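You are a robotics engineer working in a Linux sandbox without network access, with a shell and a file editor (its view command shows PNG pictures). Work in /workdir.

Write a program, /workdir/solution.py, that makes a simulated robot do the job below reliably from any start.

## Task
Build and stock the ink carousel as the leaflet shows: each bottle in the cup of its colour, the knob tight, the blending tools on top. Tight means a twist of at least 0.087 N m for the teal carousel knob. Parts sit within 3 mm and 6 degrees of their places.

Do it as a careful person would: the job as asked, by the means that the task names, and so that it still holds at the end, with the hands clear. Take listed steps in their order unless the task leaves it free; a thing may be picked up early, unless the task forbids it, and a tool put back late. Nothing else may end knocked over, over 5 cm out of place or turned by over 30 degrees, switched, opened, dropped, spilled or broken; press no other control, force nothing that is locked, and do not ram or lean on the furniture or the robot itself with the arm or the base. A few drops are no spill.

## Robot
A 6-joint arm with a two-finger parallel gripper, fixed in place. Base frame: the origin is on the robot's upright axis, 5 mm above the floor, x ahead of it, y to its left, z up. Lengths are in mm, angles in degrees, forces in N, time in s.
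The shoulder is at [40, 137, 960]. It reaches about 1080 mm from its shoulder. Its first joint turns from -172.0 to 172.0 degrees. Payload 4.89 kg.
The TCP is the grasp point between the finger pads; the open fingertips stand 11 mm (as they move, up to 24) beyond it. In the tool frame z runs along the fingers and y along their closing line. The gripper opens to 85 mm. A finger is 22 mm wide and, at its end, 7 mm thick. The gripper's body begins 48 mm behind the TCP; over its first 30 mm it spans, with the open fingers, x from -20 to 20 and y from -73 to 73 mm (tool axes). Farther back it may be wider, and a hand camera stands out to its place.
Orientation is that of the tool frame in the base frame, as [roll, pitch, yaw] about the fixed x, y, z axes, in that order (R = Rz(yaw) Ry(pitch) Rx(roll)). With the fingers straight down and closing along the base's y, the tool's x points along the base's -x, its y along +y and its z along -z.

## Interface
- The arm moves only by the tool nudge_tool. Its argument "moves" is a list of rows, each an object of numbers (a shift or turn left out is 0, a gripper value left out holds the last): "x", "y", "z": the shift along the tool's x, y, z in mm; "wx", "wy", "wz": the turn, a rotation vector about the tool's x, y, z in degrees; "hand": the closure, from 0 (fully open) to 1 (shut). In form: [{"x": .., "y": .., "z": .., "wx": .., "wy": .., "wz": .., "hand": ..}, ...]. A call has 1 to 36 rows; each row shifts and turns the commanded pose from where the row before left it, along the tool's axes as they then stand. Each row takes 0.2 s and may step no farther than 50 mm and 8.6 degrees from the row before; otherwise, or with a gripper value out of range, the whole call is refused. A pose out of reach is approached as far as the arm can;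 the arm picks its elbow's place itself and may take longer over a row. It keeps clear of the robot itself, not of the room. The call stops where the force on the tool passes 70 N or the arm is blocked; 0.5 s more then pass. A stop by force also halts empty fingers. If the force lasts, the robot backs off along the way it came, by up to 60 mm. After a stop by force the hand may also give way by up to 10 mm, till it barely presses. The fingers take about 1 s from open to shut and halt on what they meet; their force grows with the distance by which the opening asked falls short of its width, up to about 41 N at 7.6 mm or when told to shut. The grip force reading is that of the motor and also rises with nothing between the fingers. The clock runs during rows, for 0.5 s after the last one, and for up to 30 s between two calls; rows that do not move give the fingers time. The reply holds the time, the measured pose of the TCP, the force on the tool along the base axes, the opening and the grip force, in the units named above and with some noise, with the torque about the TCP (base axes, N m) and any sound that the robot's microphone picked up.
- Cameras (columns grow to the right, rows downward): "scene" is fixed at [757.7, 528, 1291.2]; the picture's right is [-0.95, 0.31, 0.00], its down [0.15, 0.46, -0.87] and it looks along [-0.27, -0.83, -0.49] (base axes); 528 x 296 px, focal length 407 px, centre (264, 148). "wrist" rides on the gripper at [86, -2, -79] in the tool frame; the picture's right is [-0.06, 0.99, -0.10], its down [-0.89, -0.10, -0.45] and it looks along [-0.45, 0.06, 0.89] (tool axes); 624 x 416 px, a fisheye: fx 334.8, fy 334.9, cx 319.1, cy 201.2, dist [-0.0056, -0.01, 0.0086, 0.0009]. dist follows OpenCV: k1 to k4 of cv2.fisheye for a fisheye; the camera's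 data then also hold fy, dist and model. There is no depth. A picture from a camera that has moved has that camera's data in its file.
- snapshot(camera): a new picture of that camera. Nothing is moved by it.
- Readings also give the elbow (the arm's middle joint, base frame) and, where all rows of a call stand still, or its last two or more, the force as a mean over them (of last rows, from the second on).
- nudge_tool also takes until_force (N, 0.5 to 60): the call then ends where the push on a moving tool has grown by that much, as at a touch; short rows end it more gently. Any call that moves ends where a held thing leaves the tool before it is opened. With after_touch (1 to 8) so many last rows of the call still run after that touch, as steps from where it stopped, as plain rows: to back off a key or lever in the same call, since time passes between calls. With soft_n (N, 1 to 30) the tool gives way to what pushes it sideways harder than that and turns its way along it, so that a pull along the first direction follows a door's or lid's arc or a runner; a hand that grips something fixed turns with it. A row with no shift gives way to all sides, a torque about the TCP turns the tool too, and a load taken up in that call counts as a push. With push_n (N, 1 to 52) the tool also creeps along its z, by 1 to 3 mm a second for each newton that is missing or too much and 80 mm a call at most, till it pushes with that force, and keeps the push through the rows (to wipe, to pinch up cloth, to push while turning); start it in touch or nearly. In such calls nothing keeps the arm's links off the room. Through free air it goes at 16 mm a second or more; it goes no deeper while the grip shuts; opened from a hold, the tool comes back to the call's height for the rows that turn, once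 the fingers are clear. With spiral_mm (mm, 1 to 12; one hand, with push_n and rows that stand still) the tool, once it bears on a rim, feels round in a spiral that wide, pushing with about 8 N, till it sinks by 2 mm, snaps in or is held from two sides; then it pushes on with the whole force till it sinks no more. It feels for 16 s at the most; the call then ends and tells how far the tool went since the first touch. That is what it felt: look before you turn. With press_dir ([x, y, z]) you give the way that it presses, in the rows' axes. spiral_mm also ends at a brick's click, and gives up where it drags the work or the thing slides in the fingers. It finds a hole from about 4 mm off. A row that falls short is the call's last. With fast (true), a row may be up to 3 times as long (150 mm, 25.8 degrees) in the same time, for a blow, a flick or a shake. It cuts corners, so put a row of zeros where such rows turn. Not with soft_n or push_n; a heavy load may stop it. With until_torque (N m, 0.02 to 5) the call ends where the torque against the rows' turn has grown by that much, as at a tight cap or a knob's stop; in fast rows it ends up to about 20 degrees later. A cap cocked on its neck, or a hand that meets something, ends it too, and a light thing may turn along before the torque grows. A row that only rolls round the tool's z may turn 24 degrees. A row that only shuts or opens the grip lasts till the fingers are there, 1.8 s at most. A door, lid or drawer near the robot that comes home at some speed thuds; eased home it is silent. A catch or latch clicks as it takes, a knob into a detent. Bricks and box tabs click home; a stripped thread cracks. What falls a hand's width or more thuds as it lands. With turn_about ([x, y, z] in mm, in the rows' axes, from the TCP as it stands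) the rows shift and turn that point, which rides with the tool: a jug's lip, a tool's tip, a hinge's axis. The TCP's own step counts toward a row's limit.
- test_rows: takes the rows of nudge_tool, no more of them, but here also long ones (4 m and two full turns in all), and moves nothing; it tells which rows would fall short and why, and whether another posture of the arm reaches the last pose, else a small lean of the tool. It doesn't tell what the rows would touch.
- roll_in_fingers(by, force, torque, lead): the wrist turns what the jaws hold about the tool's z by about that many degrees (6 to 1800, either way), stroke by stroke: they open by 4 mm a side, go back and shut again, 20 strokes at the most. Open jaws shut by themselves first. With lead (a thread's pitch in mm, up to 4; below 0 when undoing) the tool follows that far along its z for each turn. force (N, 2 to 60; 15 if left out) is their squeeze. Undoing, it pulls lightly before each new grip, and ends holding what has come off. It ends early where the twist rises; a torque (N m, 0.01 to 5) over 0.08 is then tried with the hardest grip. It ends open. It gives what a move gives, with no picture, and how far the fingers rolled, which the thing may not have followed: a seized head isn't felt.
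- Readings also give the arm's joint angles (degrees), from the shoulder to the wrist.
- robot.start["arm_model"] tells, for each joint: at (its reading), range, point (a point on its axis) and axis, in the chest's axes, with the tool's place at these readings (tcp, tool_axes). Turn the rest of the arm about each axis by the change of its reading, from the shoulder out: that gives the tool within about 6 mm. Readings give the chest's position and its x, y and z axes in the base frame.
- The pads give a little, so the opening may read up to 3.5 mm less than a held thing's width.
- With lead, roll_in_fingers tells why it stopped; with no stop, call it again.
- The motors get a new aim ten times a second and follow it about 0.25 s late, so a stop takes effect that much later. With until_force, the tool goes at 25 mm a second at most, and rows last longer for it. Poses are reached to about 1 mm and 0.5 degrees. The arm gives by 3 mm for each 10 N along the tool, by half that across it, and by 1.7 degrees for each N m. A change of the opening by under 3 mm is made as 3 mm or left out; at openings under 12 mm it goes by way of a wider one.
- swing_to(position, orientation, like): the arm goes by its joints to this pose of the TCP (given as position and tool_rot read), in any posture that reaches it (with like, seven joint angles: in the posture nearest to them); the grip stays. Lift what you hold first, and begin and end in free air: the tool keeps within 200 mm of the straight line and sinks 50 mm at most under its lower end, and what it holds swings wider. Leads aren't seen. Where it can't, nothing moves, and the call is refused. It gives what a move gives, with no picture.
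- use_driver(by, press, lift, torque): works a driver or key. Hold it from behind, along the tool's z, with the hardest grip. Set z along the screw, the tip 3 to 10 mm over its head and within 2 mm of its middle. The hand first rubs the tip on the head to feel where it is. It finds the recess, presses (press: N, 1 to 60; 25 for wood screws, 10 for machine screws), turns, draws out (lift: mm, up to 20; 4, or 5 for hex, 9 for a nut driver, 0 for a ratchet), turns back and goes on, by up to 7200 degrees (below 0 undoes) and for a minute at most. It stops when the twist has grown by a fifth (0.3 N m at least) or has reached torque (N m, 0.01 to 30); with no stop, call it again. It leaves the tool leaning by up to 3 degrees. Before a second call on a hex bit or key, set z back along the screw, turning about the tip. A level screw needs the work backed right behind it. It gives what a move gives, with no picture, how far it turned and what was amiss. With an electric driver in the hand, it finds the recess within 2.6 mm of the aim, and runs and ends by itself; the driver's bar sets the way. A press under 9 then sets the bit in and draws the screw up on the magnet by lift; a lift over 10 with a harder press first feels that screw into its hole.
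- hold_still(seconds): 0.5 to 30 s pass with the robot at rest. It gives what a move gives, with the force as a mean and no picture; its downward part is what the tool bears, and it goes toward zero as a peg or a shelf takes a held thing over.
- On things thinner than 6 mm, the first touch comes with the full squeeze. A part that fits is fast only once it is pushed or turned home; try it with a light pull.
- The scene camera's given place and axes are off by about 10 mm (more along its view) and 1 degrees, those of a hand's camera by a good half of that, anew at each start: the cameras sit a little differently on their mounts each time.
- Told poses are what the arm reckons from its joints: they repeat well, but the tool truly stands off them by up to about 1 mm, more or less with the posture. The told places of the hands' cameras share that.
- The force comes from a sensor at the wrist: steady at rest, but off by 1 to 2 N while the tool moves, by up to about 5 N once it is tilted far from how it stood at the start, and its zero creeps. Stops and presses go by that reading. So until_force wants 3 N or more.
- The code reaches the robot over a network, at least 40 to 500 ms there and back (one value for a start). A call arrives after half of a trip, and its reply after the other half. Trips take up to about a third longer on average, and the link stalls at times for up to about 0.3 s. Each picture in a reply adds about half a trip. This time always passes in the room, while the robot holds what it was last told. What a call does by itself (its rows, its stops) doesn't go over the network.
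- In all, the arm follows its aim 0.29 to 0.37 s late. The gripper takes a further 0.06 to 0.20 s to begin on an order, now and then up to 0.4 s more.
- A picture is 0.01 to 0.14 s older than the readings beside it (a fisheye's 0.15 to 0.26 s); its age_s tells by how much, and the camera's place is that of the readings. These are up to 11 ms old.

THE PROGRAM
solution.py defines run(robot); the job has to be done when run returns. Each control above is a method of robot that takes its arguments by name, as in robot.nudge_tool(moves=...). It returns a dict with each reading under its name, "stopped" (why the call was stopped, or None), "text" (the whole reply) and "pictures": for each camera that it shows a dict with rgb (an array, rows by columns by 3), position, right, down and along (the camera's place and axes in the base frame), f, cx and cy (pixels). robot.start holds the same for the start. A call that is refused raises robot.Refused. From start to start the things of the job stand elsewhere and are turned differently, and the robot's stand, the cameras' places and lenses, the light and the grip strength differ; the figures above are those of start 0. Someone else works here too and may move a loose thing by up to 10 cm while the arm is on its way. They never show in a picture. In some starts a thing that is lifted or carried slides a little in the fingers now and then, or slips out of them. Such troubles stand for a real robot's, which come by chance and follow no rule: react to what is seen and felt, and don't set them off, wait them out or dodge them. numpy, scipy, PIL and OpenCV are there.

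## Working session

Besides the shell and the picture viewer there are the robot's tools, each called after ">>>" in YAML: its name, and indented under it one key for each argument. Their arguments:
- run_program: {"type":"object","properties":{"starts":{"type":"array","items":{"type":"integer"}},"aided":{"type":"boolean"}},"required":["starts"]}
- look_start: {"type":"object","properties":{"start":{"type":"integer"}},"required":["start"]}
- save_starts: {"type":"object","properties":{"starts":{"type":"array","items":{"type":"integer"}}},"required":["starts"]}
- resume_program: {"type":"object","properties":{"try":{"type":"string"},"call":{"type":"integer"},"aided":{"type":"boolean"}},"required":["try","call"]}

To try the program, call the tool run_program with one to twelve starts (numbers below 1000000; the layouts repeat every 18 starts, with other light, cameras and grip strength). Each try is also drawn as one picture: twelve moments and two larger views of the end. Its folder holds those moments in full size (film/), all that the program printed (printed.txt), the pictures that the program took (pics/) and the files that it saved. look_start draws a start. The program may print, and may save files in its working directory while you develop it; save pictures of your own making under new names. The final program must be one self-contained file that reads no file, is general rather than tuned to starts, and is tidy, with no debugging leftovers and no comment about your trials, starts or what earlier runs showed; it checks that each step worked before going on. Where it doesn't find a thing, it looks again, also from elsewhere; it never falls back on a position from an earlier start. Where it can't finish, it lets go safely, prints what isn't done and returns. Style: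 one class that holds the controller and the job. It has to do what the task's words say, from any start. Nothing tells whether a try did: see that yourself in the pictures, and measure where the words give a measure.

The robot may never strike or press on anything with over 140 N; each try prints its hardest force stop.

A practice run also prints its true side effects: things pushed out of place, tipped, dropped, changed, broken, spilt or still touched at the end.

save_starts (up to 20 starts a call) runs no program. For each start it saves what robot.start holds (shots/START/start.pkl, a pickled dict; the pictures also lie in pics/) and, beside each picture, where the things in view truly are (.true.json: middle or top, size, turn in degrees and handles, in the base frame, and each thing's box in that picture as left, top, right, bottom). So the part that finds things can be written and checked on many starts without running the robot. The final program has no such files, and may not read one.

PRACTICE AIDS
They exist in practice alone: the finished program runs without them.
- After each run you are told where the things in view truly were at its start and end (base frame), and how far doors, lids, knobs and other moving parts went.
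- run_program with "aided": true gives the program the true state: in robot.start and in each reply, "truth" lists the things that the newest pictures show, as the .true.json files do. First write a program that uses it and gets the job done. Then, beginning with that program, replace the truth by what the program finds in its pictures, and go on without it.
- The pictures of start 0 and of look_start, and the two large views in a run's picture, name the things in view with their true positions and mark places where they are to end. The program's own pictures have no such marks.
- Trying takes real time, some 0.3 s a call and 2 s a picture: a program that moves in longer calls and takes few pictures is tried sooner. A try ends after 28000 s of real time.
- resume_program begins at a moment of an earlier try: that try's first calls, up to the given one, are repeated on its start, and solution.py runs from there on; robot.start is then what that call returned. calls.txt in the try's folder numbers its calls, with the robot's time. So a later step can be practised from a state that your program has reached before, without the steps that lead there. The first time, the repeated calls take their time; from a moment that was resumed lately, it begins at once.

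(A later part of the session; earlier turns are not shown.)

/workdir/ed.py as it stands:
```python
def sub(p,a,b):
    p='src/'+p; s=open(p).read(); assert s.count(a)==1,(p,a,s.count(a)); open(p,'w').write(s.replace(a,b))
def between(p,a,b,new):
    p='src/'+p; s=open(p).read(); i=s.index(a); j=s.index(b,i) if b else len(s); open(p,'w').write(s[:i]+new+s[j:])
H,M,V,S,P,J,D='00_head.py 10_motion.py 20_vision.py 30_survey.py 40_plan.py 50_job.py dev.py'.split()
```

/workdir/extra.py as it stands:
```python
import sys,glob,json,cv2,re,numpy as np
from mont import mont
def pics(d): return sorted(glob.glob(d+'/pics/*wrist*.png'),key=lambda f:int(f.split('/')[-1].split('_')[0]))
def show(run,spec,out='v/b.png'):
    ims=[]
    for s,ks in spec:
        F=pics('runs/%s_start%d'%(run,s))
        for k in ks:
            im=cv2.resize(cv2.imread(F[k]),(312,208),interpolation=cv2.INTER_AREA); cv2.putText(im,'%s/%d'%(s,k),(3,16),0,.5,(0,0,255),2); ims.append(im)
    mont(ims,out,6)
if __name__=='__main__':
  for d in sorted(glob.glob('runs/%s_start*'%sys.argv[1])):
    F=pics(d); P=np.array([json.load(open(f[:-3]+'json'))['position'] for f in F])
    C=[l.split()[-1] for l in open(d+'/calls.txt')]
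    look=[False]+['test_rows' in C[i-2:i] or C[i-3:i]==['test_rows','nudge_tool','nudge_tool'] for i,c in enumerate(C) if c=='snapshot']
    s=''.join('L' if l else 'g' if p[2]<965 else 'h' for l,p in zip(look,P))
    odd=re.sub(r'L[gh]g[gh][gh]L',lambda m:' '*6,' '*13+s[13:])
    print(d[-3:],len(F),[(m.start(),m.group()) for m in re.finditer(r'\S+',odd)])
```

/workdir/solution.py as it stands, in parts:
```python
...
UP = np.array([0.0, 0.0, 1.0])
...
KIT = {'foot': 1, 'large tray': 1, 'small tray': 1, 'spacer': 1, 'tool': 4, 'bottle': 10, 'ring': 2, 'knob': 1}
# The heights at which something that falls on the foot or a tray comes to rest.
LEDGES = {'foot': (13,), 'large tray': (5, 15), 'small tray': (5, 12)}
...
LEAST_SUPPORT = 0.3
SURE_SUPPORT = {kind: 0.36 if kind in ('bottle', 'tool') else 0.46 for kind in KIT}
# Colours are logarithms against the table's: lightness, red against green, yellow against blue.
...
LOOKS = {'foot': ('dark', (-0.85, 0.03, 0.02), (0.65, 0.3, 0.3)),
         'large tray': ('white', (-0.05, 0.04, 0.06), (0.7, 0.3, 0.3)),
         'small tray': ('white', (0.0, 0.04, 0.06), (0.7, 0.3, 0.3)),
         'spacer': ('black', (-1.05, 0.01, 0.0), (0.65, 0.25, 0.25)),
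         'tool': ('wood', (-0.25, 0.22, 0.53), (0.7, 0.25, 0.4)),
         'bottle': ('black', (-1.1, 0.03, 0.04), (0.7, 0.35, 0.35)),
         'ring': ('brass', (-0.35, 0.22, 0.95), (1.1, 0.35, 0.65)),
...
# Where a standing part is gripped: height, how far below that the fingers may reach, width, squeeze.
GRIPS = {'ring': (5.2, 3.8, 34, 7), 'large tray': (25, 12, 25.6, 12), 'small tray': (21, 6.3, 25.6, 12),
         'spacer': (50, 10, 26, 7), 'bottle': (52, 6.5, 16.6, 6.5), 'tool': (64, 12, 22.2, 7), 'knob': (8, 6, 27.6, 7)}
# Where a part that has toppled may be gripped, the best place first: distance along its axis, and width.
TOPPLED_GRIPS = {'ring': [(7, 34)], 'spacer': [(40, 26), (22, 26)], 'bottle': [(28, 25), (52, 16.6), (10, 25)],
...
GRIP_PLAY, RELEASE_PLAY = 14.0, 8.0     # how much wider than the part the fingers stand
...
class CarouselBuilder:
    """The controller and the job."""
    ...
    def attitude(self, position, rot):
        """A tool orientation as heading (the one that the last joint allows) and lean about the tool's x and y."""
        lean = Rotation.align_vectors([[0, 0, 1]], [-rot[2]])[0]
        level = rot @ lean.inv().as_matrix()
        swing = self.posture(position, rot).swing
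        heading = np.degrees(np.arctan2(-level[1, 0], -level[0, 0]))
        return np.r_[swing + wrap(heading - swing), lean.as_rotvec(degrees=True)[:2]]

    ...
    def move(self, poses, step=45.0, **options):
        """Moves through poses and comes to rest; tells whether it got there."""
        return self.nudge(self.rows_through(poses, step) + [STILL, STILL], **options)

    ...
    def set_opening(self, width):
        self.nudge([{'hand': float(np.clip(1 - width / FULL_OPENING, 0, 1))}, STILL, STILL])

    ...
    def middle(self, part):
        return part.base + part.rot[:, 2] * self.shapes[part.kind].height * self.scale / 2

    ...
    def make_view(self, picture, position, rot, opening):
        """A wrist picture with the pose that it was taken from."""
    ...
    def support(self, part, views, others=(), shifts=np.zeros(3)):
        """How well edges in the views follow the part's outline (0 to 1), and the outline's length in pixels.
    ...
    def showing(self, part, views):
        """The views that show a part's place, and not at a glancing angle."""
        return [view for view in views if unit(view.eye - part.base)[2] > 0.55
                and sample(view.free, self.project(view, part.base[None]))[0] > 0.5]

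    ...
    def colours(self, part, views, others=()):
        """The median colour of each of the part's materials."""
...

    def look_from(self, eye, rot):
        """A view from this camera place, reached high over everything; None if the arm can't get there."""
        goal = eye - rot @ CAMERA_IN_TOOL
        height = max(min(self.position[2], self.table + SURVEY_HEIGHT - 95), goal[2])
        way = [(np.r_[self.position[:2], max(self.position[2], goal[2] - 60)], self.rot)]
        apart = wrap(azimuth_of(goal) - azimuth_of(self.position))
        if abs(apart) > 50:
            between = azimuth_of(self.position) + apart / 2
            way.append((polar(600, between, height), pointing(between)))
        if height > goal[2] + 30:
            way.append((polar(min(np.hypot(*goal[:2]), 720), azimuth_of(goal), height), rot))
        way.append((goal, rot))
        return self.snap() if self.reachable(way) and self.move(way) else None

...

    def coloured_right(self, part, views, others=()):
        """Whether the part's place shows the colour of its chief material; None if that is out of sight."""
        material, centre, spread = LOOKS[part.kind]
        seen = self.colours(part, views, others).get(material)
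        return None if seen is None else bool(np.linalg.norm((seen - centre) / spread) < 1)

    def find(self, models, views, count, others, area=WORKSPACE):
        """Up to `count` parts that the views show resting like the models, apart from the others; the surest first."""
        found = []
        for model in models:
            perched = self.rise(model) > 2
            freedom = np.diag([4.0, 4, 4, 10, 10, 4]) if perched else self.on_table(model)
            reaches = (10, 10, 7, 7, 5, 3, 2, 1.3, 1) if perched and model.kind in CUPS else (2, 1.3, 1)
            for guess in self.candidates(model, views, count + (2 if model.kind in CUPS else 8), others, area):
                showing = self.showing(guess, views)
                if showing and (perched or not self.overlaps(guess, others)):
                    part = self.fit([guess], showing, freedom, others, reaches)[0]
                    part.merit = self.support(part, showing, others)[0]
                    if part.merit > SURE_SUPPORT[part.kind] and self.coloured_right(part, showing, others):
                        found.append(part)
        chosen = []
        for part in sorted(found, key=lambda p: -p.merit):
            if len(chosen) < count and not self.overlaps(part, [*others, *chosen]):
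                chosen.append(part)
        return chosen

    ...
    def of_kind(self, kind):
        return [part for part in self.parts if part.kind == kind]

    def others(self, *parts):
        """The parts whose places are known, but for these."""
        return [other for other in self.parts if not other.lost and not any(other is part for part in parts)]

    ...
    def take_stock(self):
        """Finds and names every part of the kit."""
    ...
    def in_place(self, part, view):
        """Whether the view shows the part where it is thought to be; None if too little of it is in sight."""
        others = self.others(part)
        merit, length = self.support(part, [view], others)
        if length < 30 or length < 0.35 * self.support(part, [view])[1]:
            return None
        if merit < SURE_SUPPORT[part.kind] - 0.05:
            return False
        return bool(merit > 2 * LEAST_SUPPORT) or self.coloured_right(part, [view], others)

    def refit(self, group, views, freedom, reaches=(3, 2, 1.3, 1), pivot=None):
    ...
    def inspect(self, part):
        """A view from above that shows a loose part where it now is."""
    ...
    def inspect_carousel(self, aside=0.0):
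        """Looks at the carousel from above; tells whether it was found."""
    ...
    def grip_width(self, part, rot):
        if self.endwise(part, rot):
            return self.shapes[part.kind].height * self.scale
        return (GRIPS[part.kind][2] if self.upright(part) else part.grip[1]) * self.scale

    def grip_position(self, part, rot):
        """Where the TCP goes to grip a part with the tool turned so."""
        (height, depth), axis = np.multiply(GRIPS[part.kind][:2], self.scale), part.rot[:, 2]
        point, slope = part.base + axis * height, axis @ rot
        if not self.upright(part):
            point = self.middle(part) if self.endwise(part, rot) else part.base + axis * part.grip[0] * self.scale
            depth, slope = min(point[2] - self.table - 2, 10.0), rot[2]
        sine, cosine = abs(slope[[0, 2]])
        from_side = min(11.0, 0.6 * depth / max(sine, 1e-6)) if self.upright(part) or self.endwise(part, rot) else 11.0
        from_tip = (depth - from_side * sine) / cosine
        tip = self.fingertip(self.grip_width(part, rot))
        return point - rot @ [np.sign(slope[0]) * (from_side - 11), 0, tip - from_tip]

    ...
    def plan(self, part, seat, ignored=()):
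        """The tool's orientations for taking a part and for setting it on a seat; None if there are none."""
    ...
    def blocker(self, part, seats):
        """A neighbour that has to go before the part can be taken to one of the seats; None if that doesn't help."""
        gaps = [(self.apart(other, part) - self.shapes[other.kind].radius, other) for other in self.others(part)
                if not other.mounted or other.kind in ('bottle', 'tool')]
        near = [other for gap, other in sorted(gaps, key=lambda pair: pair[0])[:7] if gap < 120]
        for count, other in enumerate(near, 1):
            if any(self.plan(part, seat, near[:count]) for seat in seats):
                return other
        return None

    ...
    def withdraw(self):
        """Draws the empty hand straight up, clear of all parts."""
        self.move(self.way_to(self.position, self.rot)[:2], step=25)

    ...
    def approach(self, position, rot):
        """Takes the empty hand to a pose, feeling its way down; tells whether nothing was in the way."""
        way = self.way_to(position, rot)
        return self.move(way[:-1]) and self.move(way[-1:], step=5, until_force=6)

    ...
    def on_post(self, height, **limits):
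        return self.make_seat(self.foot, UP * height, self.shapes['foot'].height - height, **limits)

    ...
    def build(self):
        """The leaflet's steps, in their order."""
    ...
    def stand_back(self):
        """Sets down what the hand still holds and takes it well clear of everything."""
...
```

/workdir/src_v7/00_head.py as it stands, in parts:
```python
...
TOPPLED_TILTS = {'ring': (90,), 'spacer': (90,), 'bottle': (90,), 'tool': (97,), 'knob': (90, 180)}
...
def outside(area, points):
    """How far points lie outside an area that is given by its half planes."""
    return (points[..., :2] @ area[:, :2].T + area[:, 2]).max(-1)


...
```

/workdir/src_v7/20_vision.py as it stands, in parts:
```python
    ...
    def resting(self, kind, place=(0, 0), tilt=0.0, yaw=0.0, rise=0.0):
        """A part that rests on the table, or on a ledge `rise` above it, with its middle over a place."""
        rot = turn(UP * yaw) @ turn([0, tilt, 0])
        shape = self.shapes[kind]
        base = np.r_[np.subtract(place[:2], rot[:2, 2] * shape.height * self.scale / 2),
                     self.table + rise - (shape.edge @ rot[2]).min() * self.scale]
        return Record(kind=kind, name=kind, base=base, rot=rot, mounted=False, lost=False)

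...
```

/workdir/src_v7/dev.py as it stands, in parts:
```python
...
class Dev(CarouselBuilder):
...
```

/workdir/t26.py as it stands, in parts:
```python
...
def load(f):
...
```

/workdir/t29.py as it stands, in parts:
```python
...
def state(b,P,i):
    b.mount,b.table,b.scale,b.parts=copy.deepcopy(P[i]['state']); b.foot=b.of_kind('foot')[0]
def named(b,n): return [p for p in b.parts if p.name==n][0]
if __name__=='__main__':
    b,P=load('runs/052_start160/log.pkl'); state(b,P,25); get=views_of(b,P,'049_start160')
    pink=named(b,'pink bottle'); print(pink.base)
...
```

```bash
cd /workdir && ls -d runs/*/log.pkl | sed 's/runs\///; s/_start.*//' | uniq -c | tr '\n' ' ' ; cat > t34.py <<'E'
from t29 import *
import multiprocessing as mp,os
def work(d):
    out=[]
    try: b,P=load(d+'/log.pkl'); F=picfiles(d)
    except Exception as e: return out
    if len(F)!=len(P)+1: return out
    def view(i):
        p=P[i]; return b.make_view(dict(p,rgb=cv2.imread(F[i+1])[...,::-1].copy()),p['p'],p['R'],p['w'])
    try:
        first=[i for i,p in enumerate(P) if p['state'][3] and any(q.mounted for q in p['state'][3])][0]
        state(b,P,first); V=[view(i) for i in range(first)]
        for q in b.of_kind('bottle'):
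            s=b.showing(q,V)
            if s: out.append(dict(d=d,i=0,name=q.name,how='survey',lying=b.lying(q),m=b.support(q,s,b.others(q))[0],c=b.colours(q,s,b.others(q))))
        for i,p in enumerate(P[:-1]):
            if p['by']!='look_from' or i<first: continue
            state(b,P,i+1); v=None
            for q in b.of_kind('bottle'):
                if q.mounted or q.lost: continue
                if not b.lying(q) and i%5: continue
                T=[t for t in p['truth'] if q.ink in t['name'] and 'bottle' in t['name']]
                if not T or np.linalg.norm(b.middle(q)-T[0]['centre'])>4: continue
                v=v or view(i)
                if not b.showing(q,[v]): continue
                m,l=b.support(q,[v],b.others(q))
                if l<30 or l<.35*b.support(q,[v])[1]: continue
                out.append(dict(d=d,i=i+1,name=q.name,how='look',lying=b.lying(q),m=m,l=l,c=b.colours(q,[v],b.others(q))))
    except Exception as e: print(d,repr(e)[:80])
    return out
if __name__=='__main__':
    D=[f[:-8] for f in glob.glob('runs/0[2-5]*/log.pkl') if f[5:8]>='024']
    R=sum(mp.Pool(4).map(work,D,1),[]); pickle.dump(R,open('t34.pkl','wb')); print(len(D),len(R))
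E
timeout 560 python t34.py | tail -5
cat > t35.py <<'E'
import pickle,numpy as np
from solution import *
np.set_printoptions(suppress=True,precision=2,linewidth=200)
R=pickle.load(open('t34.pkl','rb'))+[dict(r,how='cup' if r['there'] else 'empty',lying=False) for r in pickle.load(open('t32.pkl','rb')) if 'bottle' in r['name'] and r['m']>.31]
pc=lambda a:np.percentile(a,[0,1,5,25,50,75,95,99,100]) if len(a) else None
mat,c,s=LOOKS['bottle']
for how in ('survey','look','cup','empty'):
    for lying in (False,True):
        X=[r for r in R if r['how']==how and r['lying']==lying and 'black' in r['c']]
        if not X: continue
        print(how,lying,len(X),'no neck',sum('neck' not in r['c'] for r in X),'no shoulder',sum('shoulder' not in r['c'] for r in X))
        print('  m',pc([r['m'] for r in X]),'miss',pc([np.linalg.norm((r['c'][mat]-c)/s) for r in X]))
        print('  neck',pc([r['c']['neck'][0]-r['c']['black'][0] for r in X if 'neck' in r['c']]),'shoulder',pc([r['c']['shoulder'][0]-r['c']['black'][0] for r in X if 'shoulder' in r['c']]))
        print('  mean',pc([np.mean([r['c'][k][0] for k in ('neck','shoulder') if k in r['c']] or [0])-r['c']['black'][0] for r in X]))
E
python t35.py
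```

```text
      1 006      12 007       6 008       1 009       1 010       1 011       1 012       1 013       1 014       1 015       1 016       8 017       3 018      10 019       8 020       8 021       9 022       8 023       6 024       8 027       9 028       2 039       1 040       5 047       4 052       6 054 41 1482
survey False 400 no neck 0 no shoulder 0
  m [0.51 0.55 0.6  0.66 0.7  0.74 0.78 0.8  0.8 ] miss [0.01 0.02 0.04 0.12 0.19 0.3  0.4  0.45 0.59]
  neck [0.49 0.53 0.57 0.65 0.7  0.75 0.84 0.89 0.97] shoulder [0.34 0.41 0.48 0.58 0.68 0.77 0.9  0.97 1.01]
  mean [0.42 0.49 0.54 0.62 0.69 0.75 0.84 0.88 0.94]
look False 995 no neck 52 no shoulder 0
  m [0.33 0.46 0.54 0.63 0.68 0.72 0.78 0.81 0.86] miss [0.01 0.03 0.05 0.1  0.17 0.27 0.44 0.56 2.89]
  neck [0.03 0.39 0.51 0.67 0.76 0.85 0.97 1.07 1.1 ] shoulder [0.13 0.33 0.44 0.6  0.71 0.84 1.   1.11 1.23]
  mean [0.22 0.38 0.49 0.64 0.73 0.83 0.97 1.06 1.16]
look True 19 no neck 0 no shoulder 0
  m [0.48 0.49 0.49 0.56 0.63 0.64 0.72 0.78 0.79] miss [0.03 0.04 0.07 0.17 0.28 0.33 0.72 0.77 0.78]
  neck [0.86 0.88 0.98 1.1  1.19 1.22 1.26 1.3  1.31] shoulder [0.44 0.47 0.59 0.71 0.8  0.89 0.96 0.98 0.99]
  mean [0.65 0.69 0.83 0.91 1.01 1.07 1.09 1.12 1.12]
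cup False 580 no neck 95 no shoulder 1
  m [0.53 0.56 0.61 0.66 0.68 0.71 0.74 0.78 0.81] miss [0.02 0.03 0.06 0.13 0.23 0.35 0.62 0.82 0.9 ]
  neck [0.35 0.45 0.57 0.72 0.8  0.9  1.01 1.08 1.16] shoulder [0.31 0.38 0.5  0.64 0.77 0.88 1.07 1.25 1.29]
  mean [0.31 0.38 0.52 0.69 0.78 0.87 1.01 1.14 1.18]
empty False 315 no neck 315 no shoulder 0
  m [0.31 0.34 0.37 0.44 0.48 0.55 0.61 0.66 0.67] miss [0.39 0.4  0.54 0.89 0.96 1.05 1.26 1.47 1.58]
  neck None shoulder [-0.16 -0.15 -0.13 -0.07 -0.04 -0.    0.04  0.08  0.1 ]
  mean [-0.16 -0.15 -0.13 -0.07 -0.04 -0.    0.04  0.08  0.1 ]
```

```bash
cd /workdir && cat > t36.py <<'E'
import pickle,numpy as np
from solution import *
np.set_printoptions(suppress=True,precision=2,linewidth=200)
mat,c,s=LOOKS['bottle']
for r in pickle.load(open('t34.pkl','rb')):
    if 'black' in r['c'] and (np.linalg.norm((r['c'][mat]-c)/s)>.85 or r['c']['shoulder'][0]-r['c']['black'][0]<.28): print(r['d'],r['i'],r['name'],'%.2f'%r['m'],r.get('l'),r['c']['black'],r['c']['shoulder'])
print('no black',[(r['d'][5:],r['i'],round(r['m'],2)) for r in pickle.load(open('t34.pkl','rb')) if 'black' not in r['c']][:5])
mat,c,s=LOOKS['tool']
for r in pickle.load(open('t32.pkl','rb')):
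    if r['name']=='tool' and r['there'] and (np.linalg.norm((r['c'][mat]-c)/s)>.75 or r['m']<.45): print(r['d'],r['i'],'%.2f'%r['m'],r['l'],r['c'][mat])
E
python t36.py
```

```text
runs/027_start10 21 grey bottle 0.66 76.44256824642507 [-0.6   0.02  0.04] [-0.38  0.04  0.06]
runs/039_start142 106 brown bottle 0.69 116.77068750231598 [-0.9   0.02  0.04] [-0.68  0.25  0.38]
runs/039_start142 161 brown bottle 0.55 131.74658944218254 [-1.07  0.02  0.04] [-0.81  0.22  0.34]
runs/047_start11 36 blue bottle 0.33 35.4716640551896 [-3.12 -0.02  0.06] [-2.3  -0.08 -0.34]
runs/047_start3 26 blue bottle 0.66 96.01265918418889 [-0.73  0.03  0.06] [-0.45 -0.15 -0.35]
runs/047_start3 46 green bottle 0.73 139.3814158350725 [-0.9   0.03  0.03] [-0.63 -0.31  0.3 ]
runs/024_start15 116 brown bottle 0.59 98.0332975489246 [-0.77  0.02  0.01] [-0.64  0.21  0.23]
runs/047_start0 26 green bottle 0.67 68.26297679395434 [-0.69  0.01  0.06] [-0.47 -0.37  0.31]
no black [('027_start10', 21, np.float64(0.54)), ('024_start5', 61, np.float64(0.53)), ('054_start178', 36, np.float64(0.54)), ('054_start178', 51, np.float64(0.55)), ('054_start178', 96, np.float64(0.57))]
runs/028_start110 137 0.55 306.8243794084279 [-0.76  0.28  0.5 ]
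runs/028_start109 145 0.43 72.12425259029379 [-0.2   0.24  0.61]
runs/028_start111 143 0.58 251.39698409976697 [-0.75  0.28  0.59]
runs/028_start117 145 0.37 66.8616549734629 [-0.21  0.21  0.53]
runs/028_start117 146 0.57 311.2392471535898 [-0.79  0.25  0.57]
runs/052_start178 131 0.63 335.2613071569002 [-0.79  0.23  0.43]
runs/052_start178 146 0.65 331.8750589613481 [-0.76  0.23  0.42]
runs/052_start178 152 0.50 338.044229900423 [-0.78  0.24  0.43]
runs/052_start178 154 0.67 322.44927014380517 [-0.95  0.24  0.44]
runs/052_start196 136 0.61 296.2702090169143 [-0.67  0.26  0.7 ]
runs/039_start140 157 0.24 45.94049836762787 [-0.61  0.21  0.43]
runs/039_start140 158 0.51 308.52333421226626 [-0.79  0.25  0.52]
```

```bash
cd /workdir && ls runs | tail -22 | tr '\n' ' '; for d in runs/053* runs/055*; do [ -d $d ] && { echo $d; head -c 700 $d/printed.txt; }; done 2>/dev/null | head -60
```

```text
runs/053_start142
1.2 0 1.4/1 1.5/0 1.2/1 1.3/0 1.2/0 1.4/-0
1.8 0 1.1/0 1.3/0 1.1/0 1.2/0 1.4/1 1.3/0
2.4 0 1.3/0 1.1/0 1.3/1 1.1/-0 1.3/0 1.0/0
3 0 1.2/1 1.4/1 1.4/1 1.3/1 1.1/0 1.0/1
3.6 0 1.4/0 1.3/1 1.1/1 1.2/1 1.1/2 1.1/1
4.2 0 1.2/1 1.0/1 1.1/1 1.1/0 1.2/0 1.2/1
5 0 1.3/0 1.4/1 1.3/1 1.2/2 1.3/1 1.3/0
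touch test only
runs/053_start160
1.2 0 1.2/1 1.1/0 1.1/0 1.2/0 1.0/-0 1.0/1
1.8 0 1.0/1 0.9/0 1.1/0 1.0/-0 1.1/0 1.1/0
2.4 0 0.9/0 1.0/0 0.8/-0 1.1/1 1.0/1 1.0/0
3 0 1.0/0 0.8/0 1.0/1 1.0/1 1.1/0 1.1/1
3.6 0 1.1/1 1.1/1 1.0/1 1.0/1 0.9/1 1.0/2
4.2 0 1.0/1 1.0/1 0.9/2 1.0/1 0.9/1 1.1/1
5 0 0.8/1 1.2/2 1.1/1 1.0/1 1.1/1 1.0/1
touch test only
```

```bash
cd /workdir && cat calls.py; sed -n 86,100p runs/049_start160/calls.txt | cut -c1-200; ls runs/049_start160; grep -n -i "force" runs/049_start160/*.txt | grep -v calls.txt | head
```

```text
import sys
d,a,b=sys.argv[1],int(sys.argv[2]),int(sys.argv[3])
k=0; out=''
for l in open('runs/%s/calls.txt'%d):
    w=l.split()
    if w[-1]=='snapshot':
        k+=1
        if a<=k<=b: out+='\n[pic %d call %s t %s]'%(k,w[0],w[1])
    elif a<=k<b: out+=' '+w[-1][0]+('%.1f'%(float(w[1])-t) if len(sys.argv)>4 else '')
    t=float(w[1])
print(out)
86 207.3 s nudge_tool
87 207.9 s snapshot
88 210.0 s nudge_tool
89 211.7 s nudge_tool
90 213.5 s nudge_tool
91 215.1 s hold_still
92 218.2 s nudge_tool
93 226.6 s nudge_tool
94 232.8 s nudge_tool
95 234.7 s nudge_tool
96 237.6 s nudge_tool
97 238.2 s test_rows
98 241.3 s nudge_tool
99 241.8 s snapshot
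100 243.0 s test_rows
calls.txt
film
film.png
pics
printed.txt
solution.py
```

```bash
cd /workdir && diff final_v7.py runs/053_start160/solution.py; cat resume_build.py; cat build.py
```

```text
1701a1702,1828
> import pickle, time, traceback, copy
> np.set_printoptions(suppress=True, precision=1, linewidth=250)
> DROP={}; LATE=16; SKIP=(); JAM=0; PUSH=(); OFF=0
> 
> def log(*a): print(*a, file=open('log.txt', 'a'))
> SK=('clock','position','tool_rot','force','mean force','torque','grip_width','grasp_force','elbow','chest position','chest axes','joint angles',"joints allow a turn about the tool's z of")
> class Dev(CarouselBuilder):
>     def __init__(s, robot):
>         s.rng=np.random.default_rng(int(abs(robot.start['position'][0])*10)); s.pics=[]; s.truth=robot.start.get('truth',[]); super().__init__(robot)
>     def tr(s,part):
>         T=[t for t in s.truth if part.kind.split()[0] in t['name'] and part.name.split()[0] in t['name']]
>         if not T: return ''
>         t=min(T,key=lambda t:np.linalg.norm(s.middle(part)-t['centre']))
>         return 'err %s tilt %s'%(s.middle(part)-t['centre'],t['tilt'])
>     def snap(s):
>         rep=s.robot.snapshot(camera='wrist'); c=rep['pictures']['wrist']; s.truth=rep.get('truth',[])
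>         s.pics.append(dict(c,rgb=None,p=s.position,R=s.rot,w=s.opening,state=(s.mount,s.table,s.scale,copy.deepcopy(s.parts)),held=[i for i,p in enumerate(s.parts) if p is s.held],truth=s.truth,by=traceback.extract_stack()[-2].name))
>         return s.make_view(c,s.position,s.rot,s.opening)
>     def nudge(s,rows,**o):
>         r=super().nudge(rows,**o)
>         extra=[l[:200].replace("the force on the tool changed by as much as was asked; the commanded pose now lies on the row's line, as far along as the tool got",'FORCE') for l in s.reply['text'].split('\n') if l.split(':')[0] not in SK]
>         if extra or 'until_torque' in o or len(rows)==1: log('      .',s.reply['clock'],s.position,'F',s.reply['force'],'T',s.reply['torque'][2],'w',s.opening,'j6',s.reply['joint angles'][-1],extra)
>         if 'until_torque' in o:
>             s.strokes+=1
>             if s.strokes==JAM: return False
>         return r
>     def reachable(s,w):
>         r=super().reachable(w)
>         if not r:
>             rows=s.rows_through(w,130,44)
>             log('    unreachable',w[-1][0],s.attitude(*w[-1]),len(rows),s.robot.test_rows(moves=rows[:36])['text'][:170])
>         return r
>     def take_stock(s):
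>         super().take_stock(); log('stock mount',s.mount,'table %.1f scale %.4f'%(s.table,s.scale),[(t['foot_top_z'],t['size']) for t in s.truth[:1]],s.tr(s.foot))
>     def plan(s,part,seat,*a):
>         t=time.process_time(); r=super().plan(part,seat,*a)
>         if s.quiet: return r
>         log('PLAN',part.name,part.base,'r%.0f'%np.hypot(*part.base[:2]),'->',s.seat_place(seat,part.kind,np.eye(3)),'aside'*(not seat.carrier.mounted),r and [s.attitude(part.base,r[0])[[0,2]],s.attitude(s.foot.base,r[1])[[0,2]]],'%.1fs'%(time.process_time()-t),'pic',len(s.pics),'t',s.reply['clock']); return r
>     def refit(s,group,views,*a,**k):
>         r=super().refit(group,views,*a,**k); by=traceback.extract_stack()[-2].name
>         if by!='review': log('    refit',by,group[0].name,len(views),r,'sup %.2f %.0f'%s.support(group[0],views[:1],s.others(group[0])),s.tr(group[0]))
>         return r
>     def check_hold(s,view):
>         p=s.held; a=s.support(p,[view]); b=p.base; r=super().check_hold(view); log('    hold',r,'w',s.opening,'sup %.2f %.0f'%a,s.tr(p),'pic',len(s.pics)-1,'' if b is p.base else 'NOTE slid %s'%(p.base-b)); return r
>     def plan_push(s,part):
>         t=time.process_time(); r=super().plan_push(part); log('NOTE push',part.name,s.middle(part),r and (r[0],s.attitude(r[0],r[1]),r[2]),'%.1fs'%(time.process_time()-t)); return r
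>     def bring(s,seat,rot):
>         p=s.held
>         if DROP and not hasattr(p,'dropped') and s.rng.random()<DROP.get(p.kind,0):
>             p.dropped=True; rows=s.rows_through(s.way_to(*s.hover(seat,rot,seat.entry*s.scale+7))[:-2],30)
>             k=int(s.rng.integers(2,min(len(rows),LATE)+1)); w=s.opening; rows=rows[:k]; rows[max(k-2,0)]['hand']=1-(w+7)/85.2
>             s.nudge(rows); s.set_opening(w-7); log('NOTE drop',p.name,p.base,'k',k,'from post %.0f'%s.apart(p,s.foot)); return s.holding()
>         p.dropped=True
>         return super().bring(seat,rot)
>     def build_tier(s,steps):
>         super().build_tier([x for x in steps if x[0].name.split()[0] not in SKIP])
>     def read(s,r):
>         super().read(r)
>         if 'rolled' in r.get('text',''): log('NOTE roll',[l[:300] for l in r['text'].split('\n') if l.split(':')[0] not in SK],s.position,s.opening)
>     def steady_force(s):
>         f=super().steady_force(); log('      steady',f,'mean force' in s.reply,s.position); return f
>     def check_stock(s):
>         super().check_stock(); log('stock check',[p.name for p in s.parts if p.lost])
>     def blocker(s,part,seats):
>         t=time.process_time(); s.quiet=True; r=super().blocker(part,seats); s.quiet=False; log('NOTE blocker',r and r.name,'%.0fs'%(time.process_time()-t)); return r
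>     quiet=False; strokes=0
>     def tighten(s,idle):
>         if s.strokes==JAM: log('NOTE jam'); return True
>         r=super().tighten(idle); log('NOTE tighten',r,'%.2f'%(s.twist()-idle),'above %.1f'%(s.held.base-s.seat_place(s.held.seat))[2]); return r
>     def install(s,part):
>         if part.name in PUSH and s.rng.random()<.5: s.inspect(part); s.push_clear(part)
>         try: super().install(part)
>         except RuntimeError as e:
>             if not DROP: raise
>             log('NOTE GAVE UP',e,'pic',len(s.pics)-1)
>             gone=[p for p in s.parts if p.lost]
>             s.parts=[p for p in s.parts if not p.lost and p is not part]
>             for p in gone+[part]: p.mounted=True
>             if any(p.kind not in ('bottle','tool') for p in gone+[part]): raise
>     def lower(s,seat,rot,*a):
>         if OFF and seat.carrier.mounted:
>             e=polar(s.rng.uniform(.5,1)*OFF,s.rng.uniform(0,360)); s.held.base=s.held.base+e; s.hold(s.held); log('  offset',e); s.settle(*s.hover(seat,rot,seat.entry*s.scale+7))
>         p=s.held; r=super().lower(seat,rot,*a); log('  lower',r,p.base-s.seat_place(seat,p.kind,p.rot)); return r
>     def find_lost(s,part):
>         L=[p for p in s.parts if p.lost]
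>         if L: log('  LOST',[(p.name,s.tr(p)) for p in L],'pic',len(s.pics)-1)
>         t=time.process_time(); super().find_lost(part); log('  took %.0fs'%(time.process_time()-t))
>     def recognise(s,f,v):
>         L=[p for p in s.parts if p.lost]; super().recognise(f,v)
>         for p in L:
>             if not p.lost: log('  FOUND',p.name,p.base,p.rot[:,2],'%.2f'%f.merit,s.tr(p),'pic',len(s.pics)-1)
> for _n in ('take','catch_thread','screw_down','seated','set_aside','find_carousel'):
>     def _w(s,*a,_n=_n,**k):
>         r=getattr(CarouselBuilder,_n)(s,*a,**k)
>         if not r or _n in ('catch_thread','screw_down','set_aside'): log('  '+_n.upper(),r,'pic',len(s.pics)-1)
>         return r
>     setattr(Dev,_n,_w)
> def run(robot):
>     b=Dev(robot); build=b.build
>     def wrapped():
>         try: build(); log('DONE')
>         except Exception: log('FAILED',traceback.format_exc()[-700:]); raise
>     b.build=wrapped
>     try: b.run()
>     finally: pickle.dump(b.pics,open('log.pkl','wb')); log('cpu %.0f'%time.process_time())
> 
> def _build(s):
>     s.take_stock(); s.inspect_carousel()
>     spot=s.free_seat(s.of_kind('tool')[0],97).carrier.base
>     s.set_opening(50); poses=[]
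>     for pitch in (0,46):
>         rot=pointing(azimuth_of(spot),pitch); low=(s.hand_points(50)[0]@rot[2]).min()
>         pose=s.best_pose([(0,spot-UP*low,pointing(h,pitch)) for h in HEADINGS],50,s.others(),90)
>         if pose: poses.append((pitch,pose))
>     for step in (1.2,1.8,2.4,3,3.6,4.2,5):
>         for pitch,pose in poses:
>             s.approach(pose.position+UP*20,pose.rot); out=[]
>             for k in range(6):
>                 s.move([(pose.position+UP*(14+k*.7),pose.rot)],step=5)
>                 s.move([(pose.position-UP*8,pose.rot)],step=step,until_force=5)
>                 out.append('%.1f/%.0f'%(s.position[2]-pose.position[2],s.reply['force'][2]))
>                 if 'its limit' in s.reply['text']:
>                     print('step',step,'pitch',pitch,s.reply['stopped']); return
>             print(step,pitch,*out)
> Dev.build=_build
> def run(robot):
>     b=Dev(robot); b.build(); b.stand_back(); raise SystemExit('touch test only')
import sys,pickle,base64,subprocess,zlib
subprocess.run(['python','build.py'])
from t26 import load
b,P=load(sys.argv[1]); state=(P[int(sys.argv[2])]['state'],b.work_area,b.open_area)
subprocess.run(['python','build.py','dev'])
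open('solution.py','a').write('''
import base64,zlib
STATE=%r
def _build(s):
    (s.mount,s.table,s.scale,s.parts),s.work_area,s.open_area=pickle.loads(zlib.decompress(base64.b64decode(STATE))); s.foot=s.of_kind('foot')[0]
    s.inspect_carousel()
    %s
Dev.build=_build
'''%(base64.b64encode(zlib.compress(pickle.dumps(state))),sys.argv[3]))
import glob,sys
s=''.join(open(f).read() for f in sorted(glob.glob('src/[0-9]*.py')))
if len(sys.argv)>1: s+=open('src/dev.py').read().replace('#OPT',' '.join(sys.argv[2:]))
compile(s,'solution.py','exec'); open('solution.py','w').write(s); print(s.count('\n'),'lines')
```

```bash
cd /workdir && cat > e6.py <<'E'
from ed import *
sub(H,"""# The heights at which something""","""STOCK = ('bottle', 'tool')
# The heights at which something""")
sub(H,"0.36 if kind in ('bottle', 'tool') else","0.36 if kind in STOCK else")
sub(P,"other.kind in ('bottle', 'tool')]","other.kind in STOCK]")
sub(H,"('wood', (-0.25, 0.22, 0.53), (0.7, 0.25, 0.4))","('wood', (-0.35, 0.22, 0.53), (0.85, 0.25, 0.4))")
sub(H,"('black', (-1.1, 0.03, 0.04), (0.7, 0.35, 0.35))","('black', (-1.1, 0.03, 0.04), (0.95, 0.35, 0.35))")
between(S,"    def coloured_right","    def find(",'''    def coloured_right(self, part, views, others=()):
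        """Whether the part's place shows the colour of its chief material; None if that is out of sight."""
        material, centre, spread = LOOKS[part.kind]
        seen = self.colours(part, views, others)
        if material not in seen:
            return None
        if 'shoulder' in seen:
            # A shadow may be as dark as a bottle's cap, but has no lighter shoulder round it.
            contrast = seen['shoulder'] - seen[material]
            if contrast[0] + np.hypot(*contrast[1:]) < 0.2:
                return False
        return bool(np.linalg.norm((seen[material] - centre) / spread) < 1)

''')
sub(S,"""        return bool(merit > 2 * LEAST_SUPPORT) or self.coloured_right(part, [view], others)
""","""        # From above, an empty cup has much the outline of what belongs in it.
        return merit > 2 * LEAST_SUPPORT and part.kind not in STOCK or self.coloured_right(part, [view], others)
""")
E
python e6.py && python build.py && python t31.py 2>&1 | cut -c1-220; cat > t37.py <<'E'
import pickle,numpy as np
from solution import *
R=[dict(r,there=True) for r in pickle.load(open('t34.pkl','rb'))]+pickle.load(open('t32.pkl','rb'))
b=CarouselBuilder.__new__(CarouselBuilder)
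import collections
C=collections.Counter(); con={True:[],False:[]}
for r in R:
    if r['m']<.31: continue
    b.colours=lambda *a:r['c']; kind=r['name'].split()[-1]
    C[kind,r['there'],b.coloured_right(Record(kind=kind),0)]+=1
    if 'black' in r['c'] and 'shoulder' in r['c']: c=r['c']['shoulder']-r['c']['black']; con[r['there']].append(c[0]+np.hypot(*c[1:]))
print(C); print(np.round(sorted(con[True])[:8],2),np.round(sorted(con[False])[-8:],2))
E
python t37.py
```

```text
1710 lines
30 True [-1.1  -0.69  0.  ] [  0.29 206.5 ] False {np.str_('black'): array([-0.56,  0.11,  0.06]), np.str_('shoulder'): array([-0.6 , -0.01,  0.05])}
31 True [0.27 0.85 0.  ] [  0.07 212.21] False {np.str_('neck'): array([0.07, 0.5 , 0.04]), np.str_('black'): array([-0.07, -0.02, -0.06]), np.str_('shoulder'): array([-0.31,  0.3 ,  0.05])}
32 True [1.07 0.97 0.  ] [  0.46 220.63] False {np.str_('black'): array([-0.78,  0.07,  0.07]), np.str_('shoulder'): array([-0.79,  0.06,  0.07])}
38 True [-2.07 -1.94  0.  ] [  0.37 197.99] False {np.str_('black'): array([-0.58,  0.04,  0.08]), np.str_('shoulder'): array([-0.61,  0.02,  0.07])}
44 True [-0.55  0.38  0.  ] [  0.34 234.49] False {np.str_('black'): array([-0.58,  0.2 ,  0.07]), np.str_('shoulder'): array([-0.61,  0.02,  0.06])}
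114 False [ 0.28 -0.12  0.  ] [  0.7  189.61] True {np.str_('neck'): array([-0.17,  0.08,  0.1 ]), np.str_('black'): array([-1.08,  0.04,  0.05]), np.str_('shoulder'): array([-0.18,  0.34, -0.36])}
115 True [-1.44 -0.07  0.  ] [  0.28 211.22] False {np.str_('black'): array([-0.66,  0.1 ,  0.05]), np.str_('shoulder'): array([-0.66,  0.  ,  0.04])}
116 False [ 1.54 -1.08  0.  ] [  0.64 247.33] True {np.str_('neck'): array([-0.95,  0.05, -0.01]), np.str_('black'): array([-1.37,  0.03,  0.05]), np.str_('shoulder'): array([-0.66,  0.23, -0.32])}
[ 786.67 -660.68  745.5 ] [-0.08  0.4   0.02] True
[array([ 552.02, -583.64, 1047.82]), array([ 621.68, -513.06, 1047.42]), array([ 680.47, -435.58, 1047.99])] [np.float64(0.6839382531107506), np.float64(0.6978707829669719), np.float64(0.6626569192026085)]
[ 826.67 -728.68  757.67] [ 0.5  -0.87  0.  ] 0.3734956383705139 3
[ 708.67 -842.68  757.67] [0.77 0.64 0.  ] 0.2527680993080139 3
[ 694.67 -828.68  757.67] [ 0.5  -0.87  0.  ] 0.23785223066806793 3
[ 825.7  -730.4   757.67] -57.21699716660511 (np.float64(0.5211466349739612), np.float64(458.3711384536164)) 3 True [-0.26  0.02  0.03] [0.06 0.28 0.03] 79.53645000418021
[ 824.55 -731.02  757.67] -60.628058234784795 (np.float64(0.5860285743073786), np.float64(462.3229959477653)) 3 True [-0.51  0.03  0.05] [0.07 0.28 0.03] 79.55497877472897
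[ 823.56 -731.48  757.67] -63.73626741842557 (np.float64(0.5500310498653416), np.float64(470.35452185837767)) 3 True [-0.63  0.03  0.04] [0.05 0.28 0.03] 79.50374794317656
None
None
[array([-63.74,   0.  , -37.  ]), array([-189.,    0.,  -37.])]
None
Counter({('bottle', True, True): 1993, ('bottle', False, False): 315, ('tool', True, True): 77, ('bottle', True, None): 68, ('tool', False, False): 47, ('bottle', True, False): 1})
[0.25 0.42 0.6  0.6  0.6  0.61 0.61 0.61] [0.09 0.1  0.1  0.11 0.12 0.13 0.13 0.16]
```

```bash
cd /workdir && cat > t38.py <<'E'
from t29 import *
import multiprocessing as mp,os
def work(d):
    out=[]
    b,P=load(d+'/log.pkl'); F=picfiles(d)
    def view(i):
        p=P[i]; return b.make_view(dict(p,rgb=cv2.imread(F[i+1])[...,::-1].copy()),p['p'],p['R'],p['w'])
    first=[i for i,p in enumerate(P) if p['state'][3] and any(q.mounted for q in p['state'][3])][0]
    state(b,P,first); V=[view(i) for i in range(first)]
    for views in (V,V[1:4],V[7:10]):
      for kind in STOCK:
        for f in b.find([b.resting(kind,tilt=t) for t in (0,*TOPPLED_TILTS[kind])],views,2,b.parts):
            c=b.colours(f,b.showing(f,views),b.parts)
            out.append((d[5:],len(views),kind,b.lying(f),round(f.merit,2),round(outside(b.work_area,b.middle(f))),np.round(c[LOOKS[kind][0]],2).tolist()))
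    return out
if __name__=='__main__':
    D={int(f.split('start')[1][:-8])%18:f[:-8] for f in sorted(glob.glob('runs/0[2-5]*/log.pkl')) if f[5:8]>='022' and f[5:8]!='040'}
    R=sum(mp.Pool(4).map(work,D.values(),1),[]); print(len(D),len(R))
    for r in R[:25]: print(*r)
E
time timeout 570 python t38.py
```

```text
real	9m30.026s
user	0m0.473s
sys	0m0.028s
```

```bash
cd /workdir && pkill -f t38.py; nproc; free -g | head -2; sed -i 's/for views in (V,V\[1:4\],V\[7:10\]):/for views in (V,V[7:10]):/; s/mp.Pool(4)/mp.Pool(3)/' t38.py; cat > t38b.py <<'E'
from t38 import *
t=time.time(); print(work('runs/052_start157'),time.time()-t)
E
timeout 400 python t38b.py
```

```text
2
               total        used        free      shared  buff/cache   available
Mem:               3           0           3           0           0           3
[] 34.96697425842285
```

```bash
cd /workdir && sed -i 's/mp.Pool(3)/mp.Pool(2)/' t38.py && time OMP_NUM_THREADS=1 timeout 575 python t38.py
```

```text
18 5
027_start10 3 bottle False 0.36 59 [-0.61, 0.11, 0.23]
022_start107 3 bottle False 0.4 64 [-0.53, 0.12, 0.2]
022_start107 3 bottle True 0.4 128 [-0.48, 0.01, -0.04]
028_start109 3 bottle False 0.37 116 [-0.58, 0.17, 0.27]
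028_start115 3 bottle False 0.4 69 [-0.6, 0.1, 0.19]
real	3m40.791s
user	6m50.622s
sys	0m17.420s
```

```bash
cd /workdir && cat > e7.py <<'E'
from ed import *
between(H,"GRIPS = {","# Where a part that has toppled","""GRIPS = {'ring': (5.6, 3.3, 34, 7), 'large tray': (25, 12, 25.6, 12), 'small tray': (21, 6.3, 25.6, 12),
         'spacer': (50, 10, 26, 7), 'bottle': (52, 6.5, 16.6, 6.5), 'tool': (64, 12, 22.2, 7),
         'knob': (8, 5.4, 27.6, 7)}
""")
sub(P,"min(point[2] - self.table - 2, 10.0)","min(point[2] - self.table - 2.5, 10.0)")
E
python e7.py && python build.py dev && cat >> solution.py <<'E'

def _build(s):
    s.take_stock(); s.inspect_carousel()
    for ring in s.of_kind('ring'):
        over=s.inspect(ring); plan=s.plan(ring,s.on_post(16))
        if not plan: continue
        rot=plan[0]; w=s.grip_width(ring,rot); s.set_opening(w+GRIP_PLAY); grip=s.grip_position(ring,rot)
        s.approach(grip+UP*20,rot); print('pitch',s.attitude(grip,rot))
        for dz in (0.5,0,-0.4,-0.8,-1.2,-1.6,-2.0):
            out=[]
            for k in range(5):
                s.move([(grip+UP*12,rot)],step=5); s.move([(grip+UP*dz,rot)],step=4,until_force=5)
                z=s.position[2]-grip[2]; f=s.reply['force'][2]
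                s.set_opening(w-7); out.append('%.1f>%.1f/%.1f'%(z,s.position[2]-grip[2],s.reply['force'][2]-f))
                if s.reply['stopped']:
                    print('STOP',dz,out,s.reply['stopped']); s.set_opening(w+GRIP_PLAY); s.withdraw(); return
                s.set_opening(w+GRIP_PLAY)
            print(dz,*out)
        s.withdraw()
Dev.build=_build
def run(robot):
    b=Dev(robot); b.build(); b.stand_back(); raise SystemExit('grip test only')
E
```

```text
1816 lines
```

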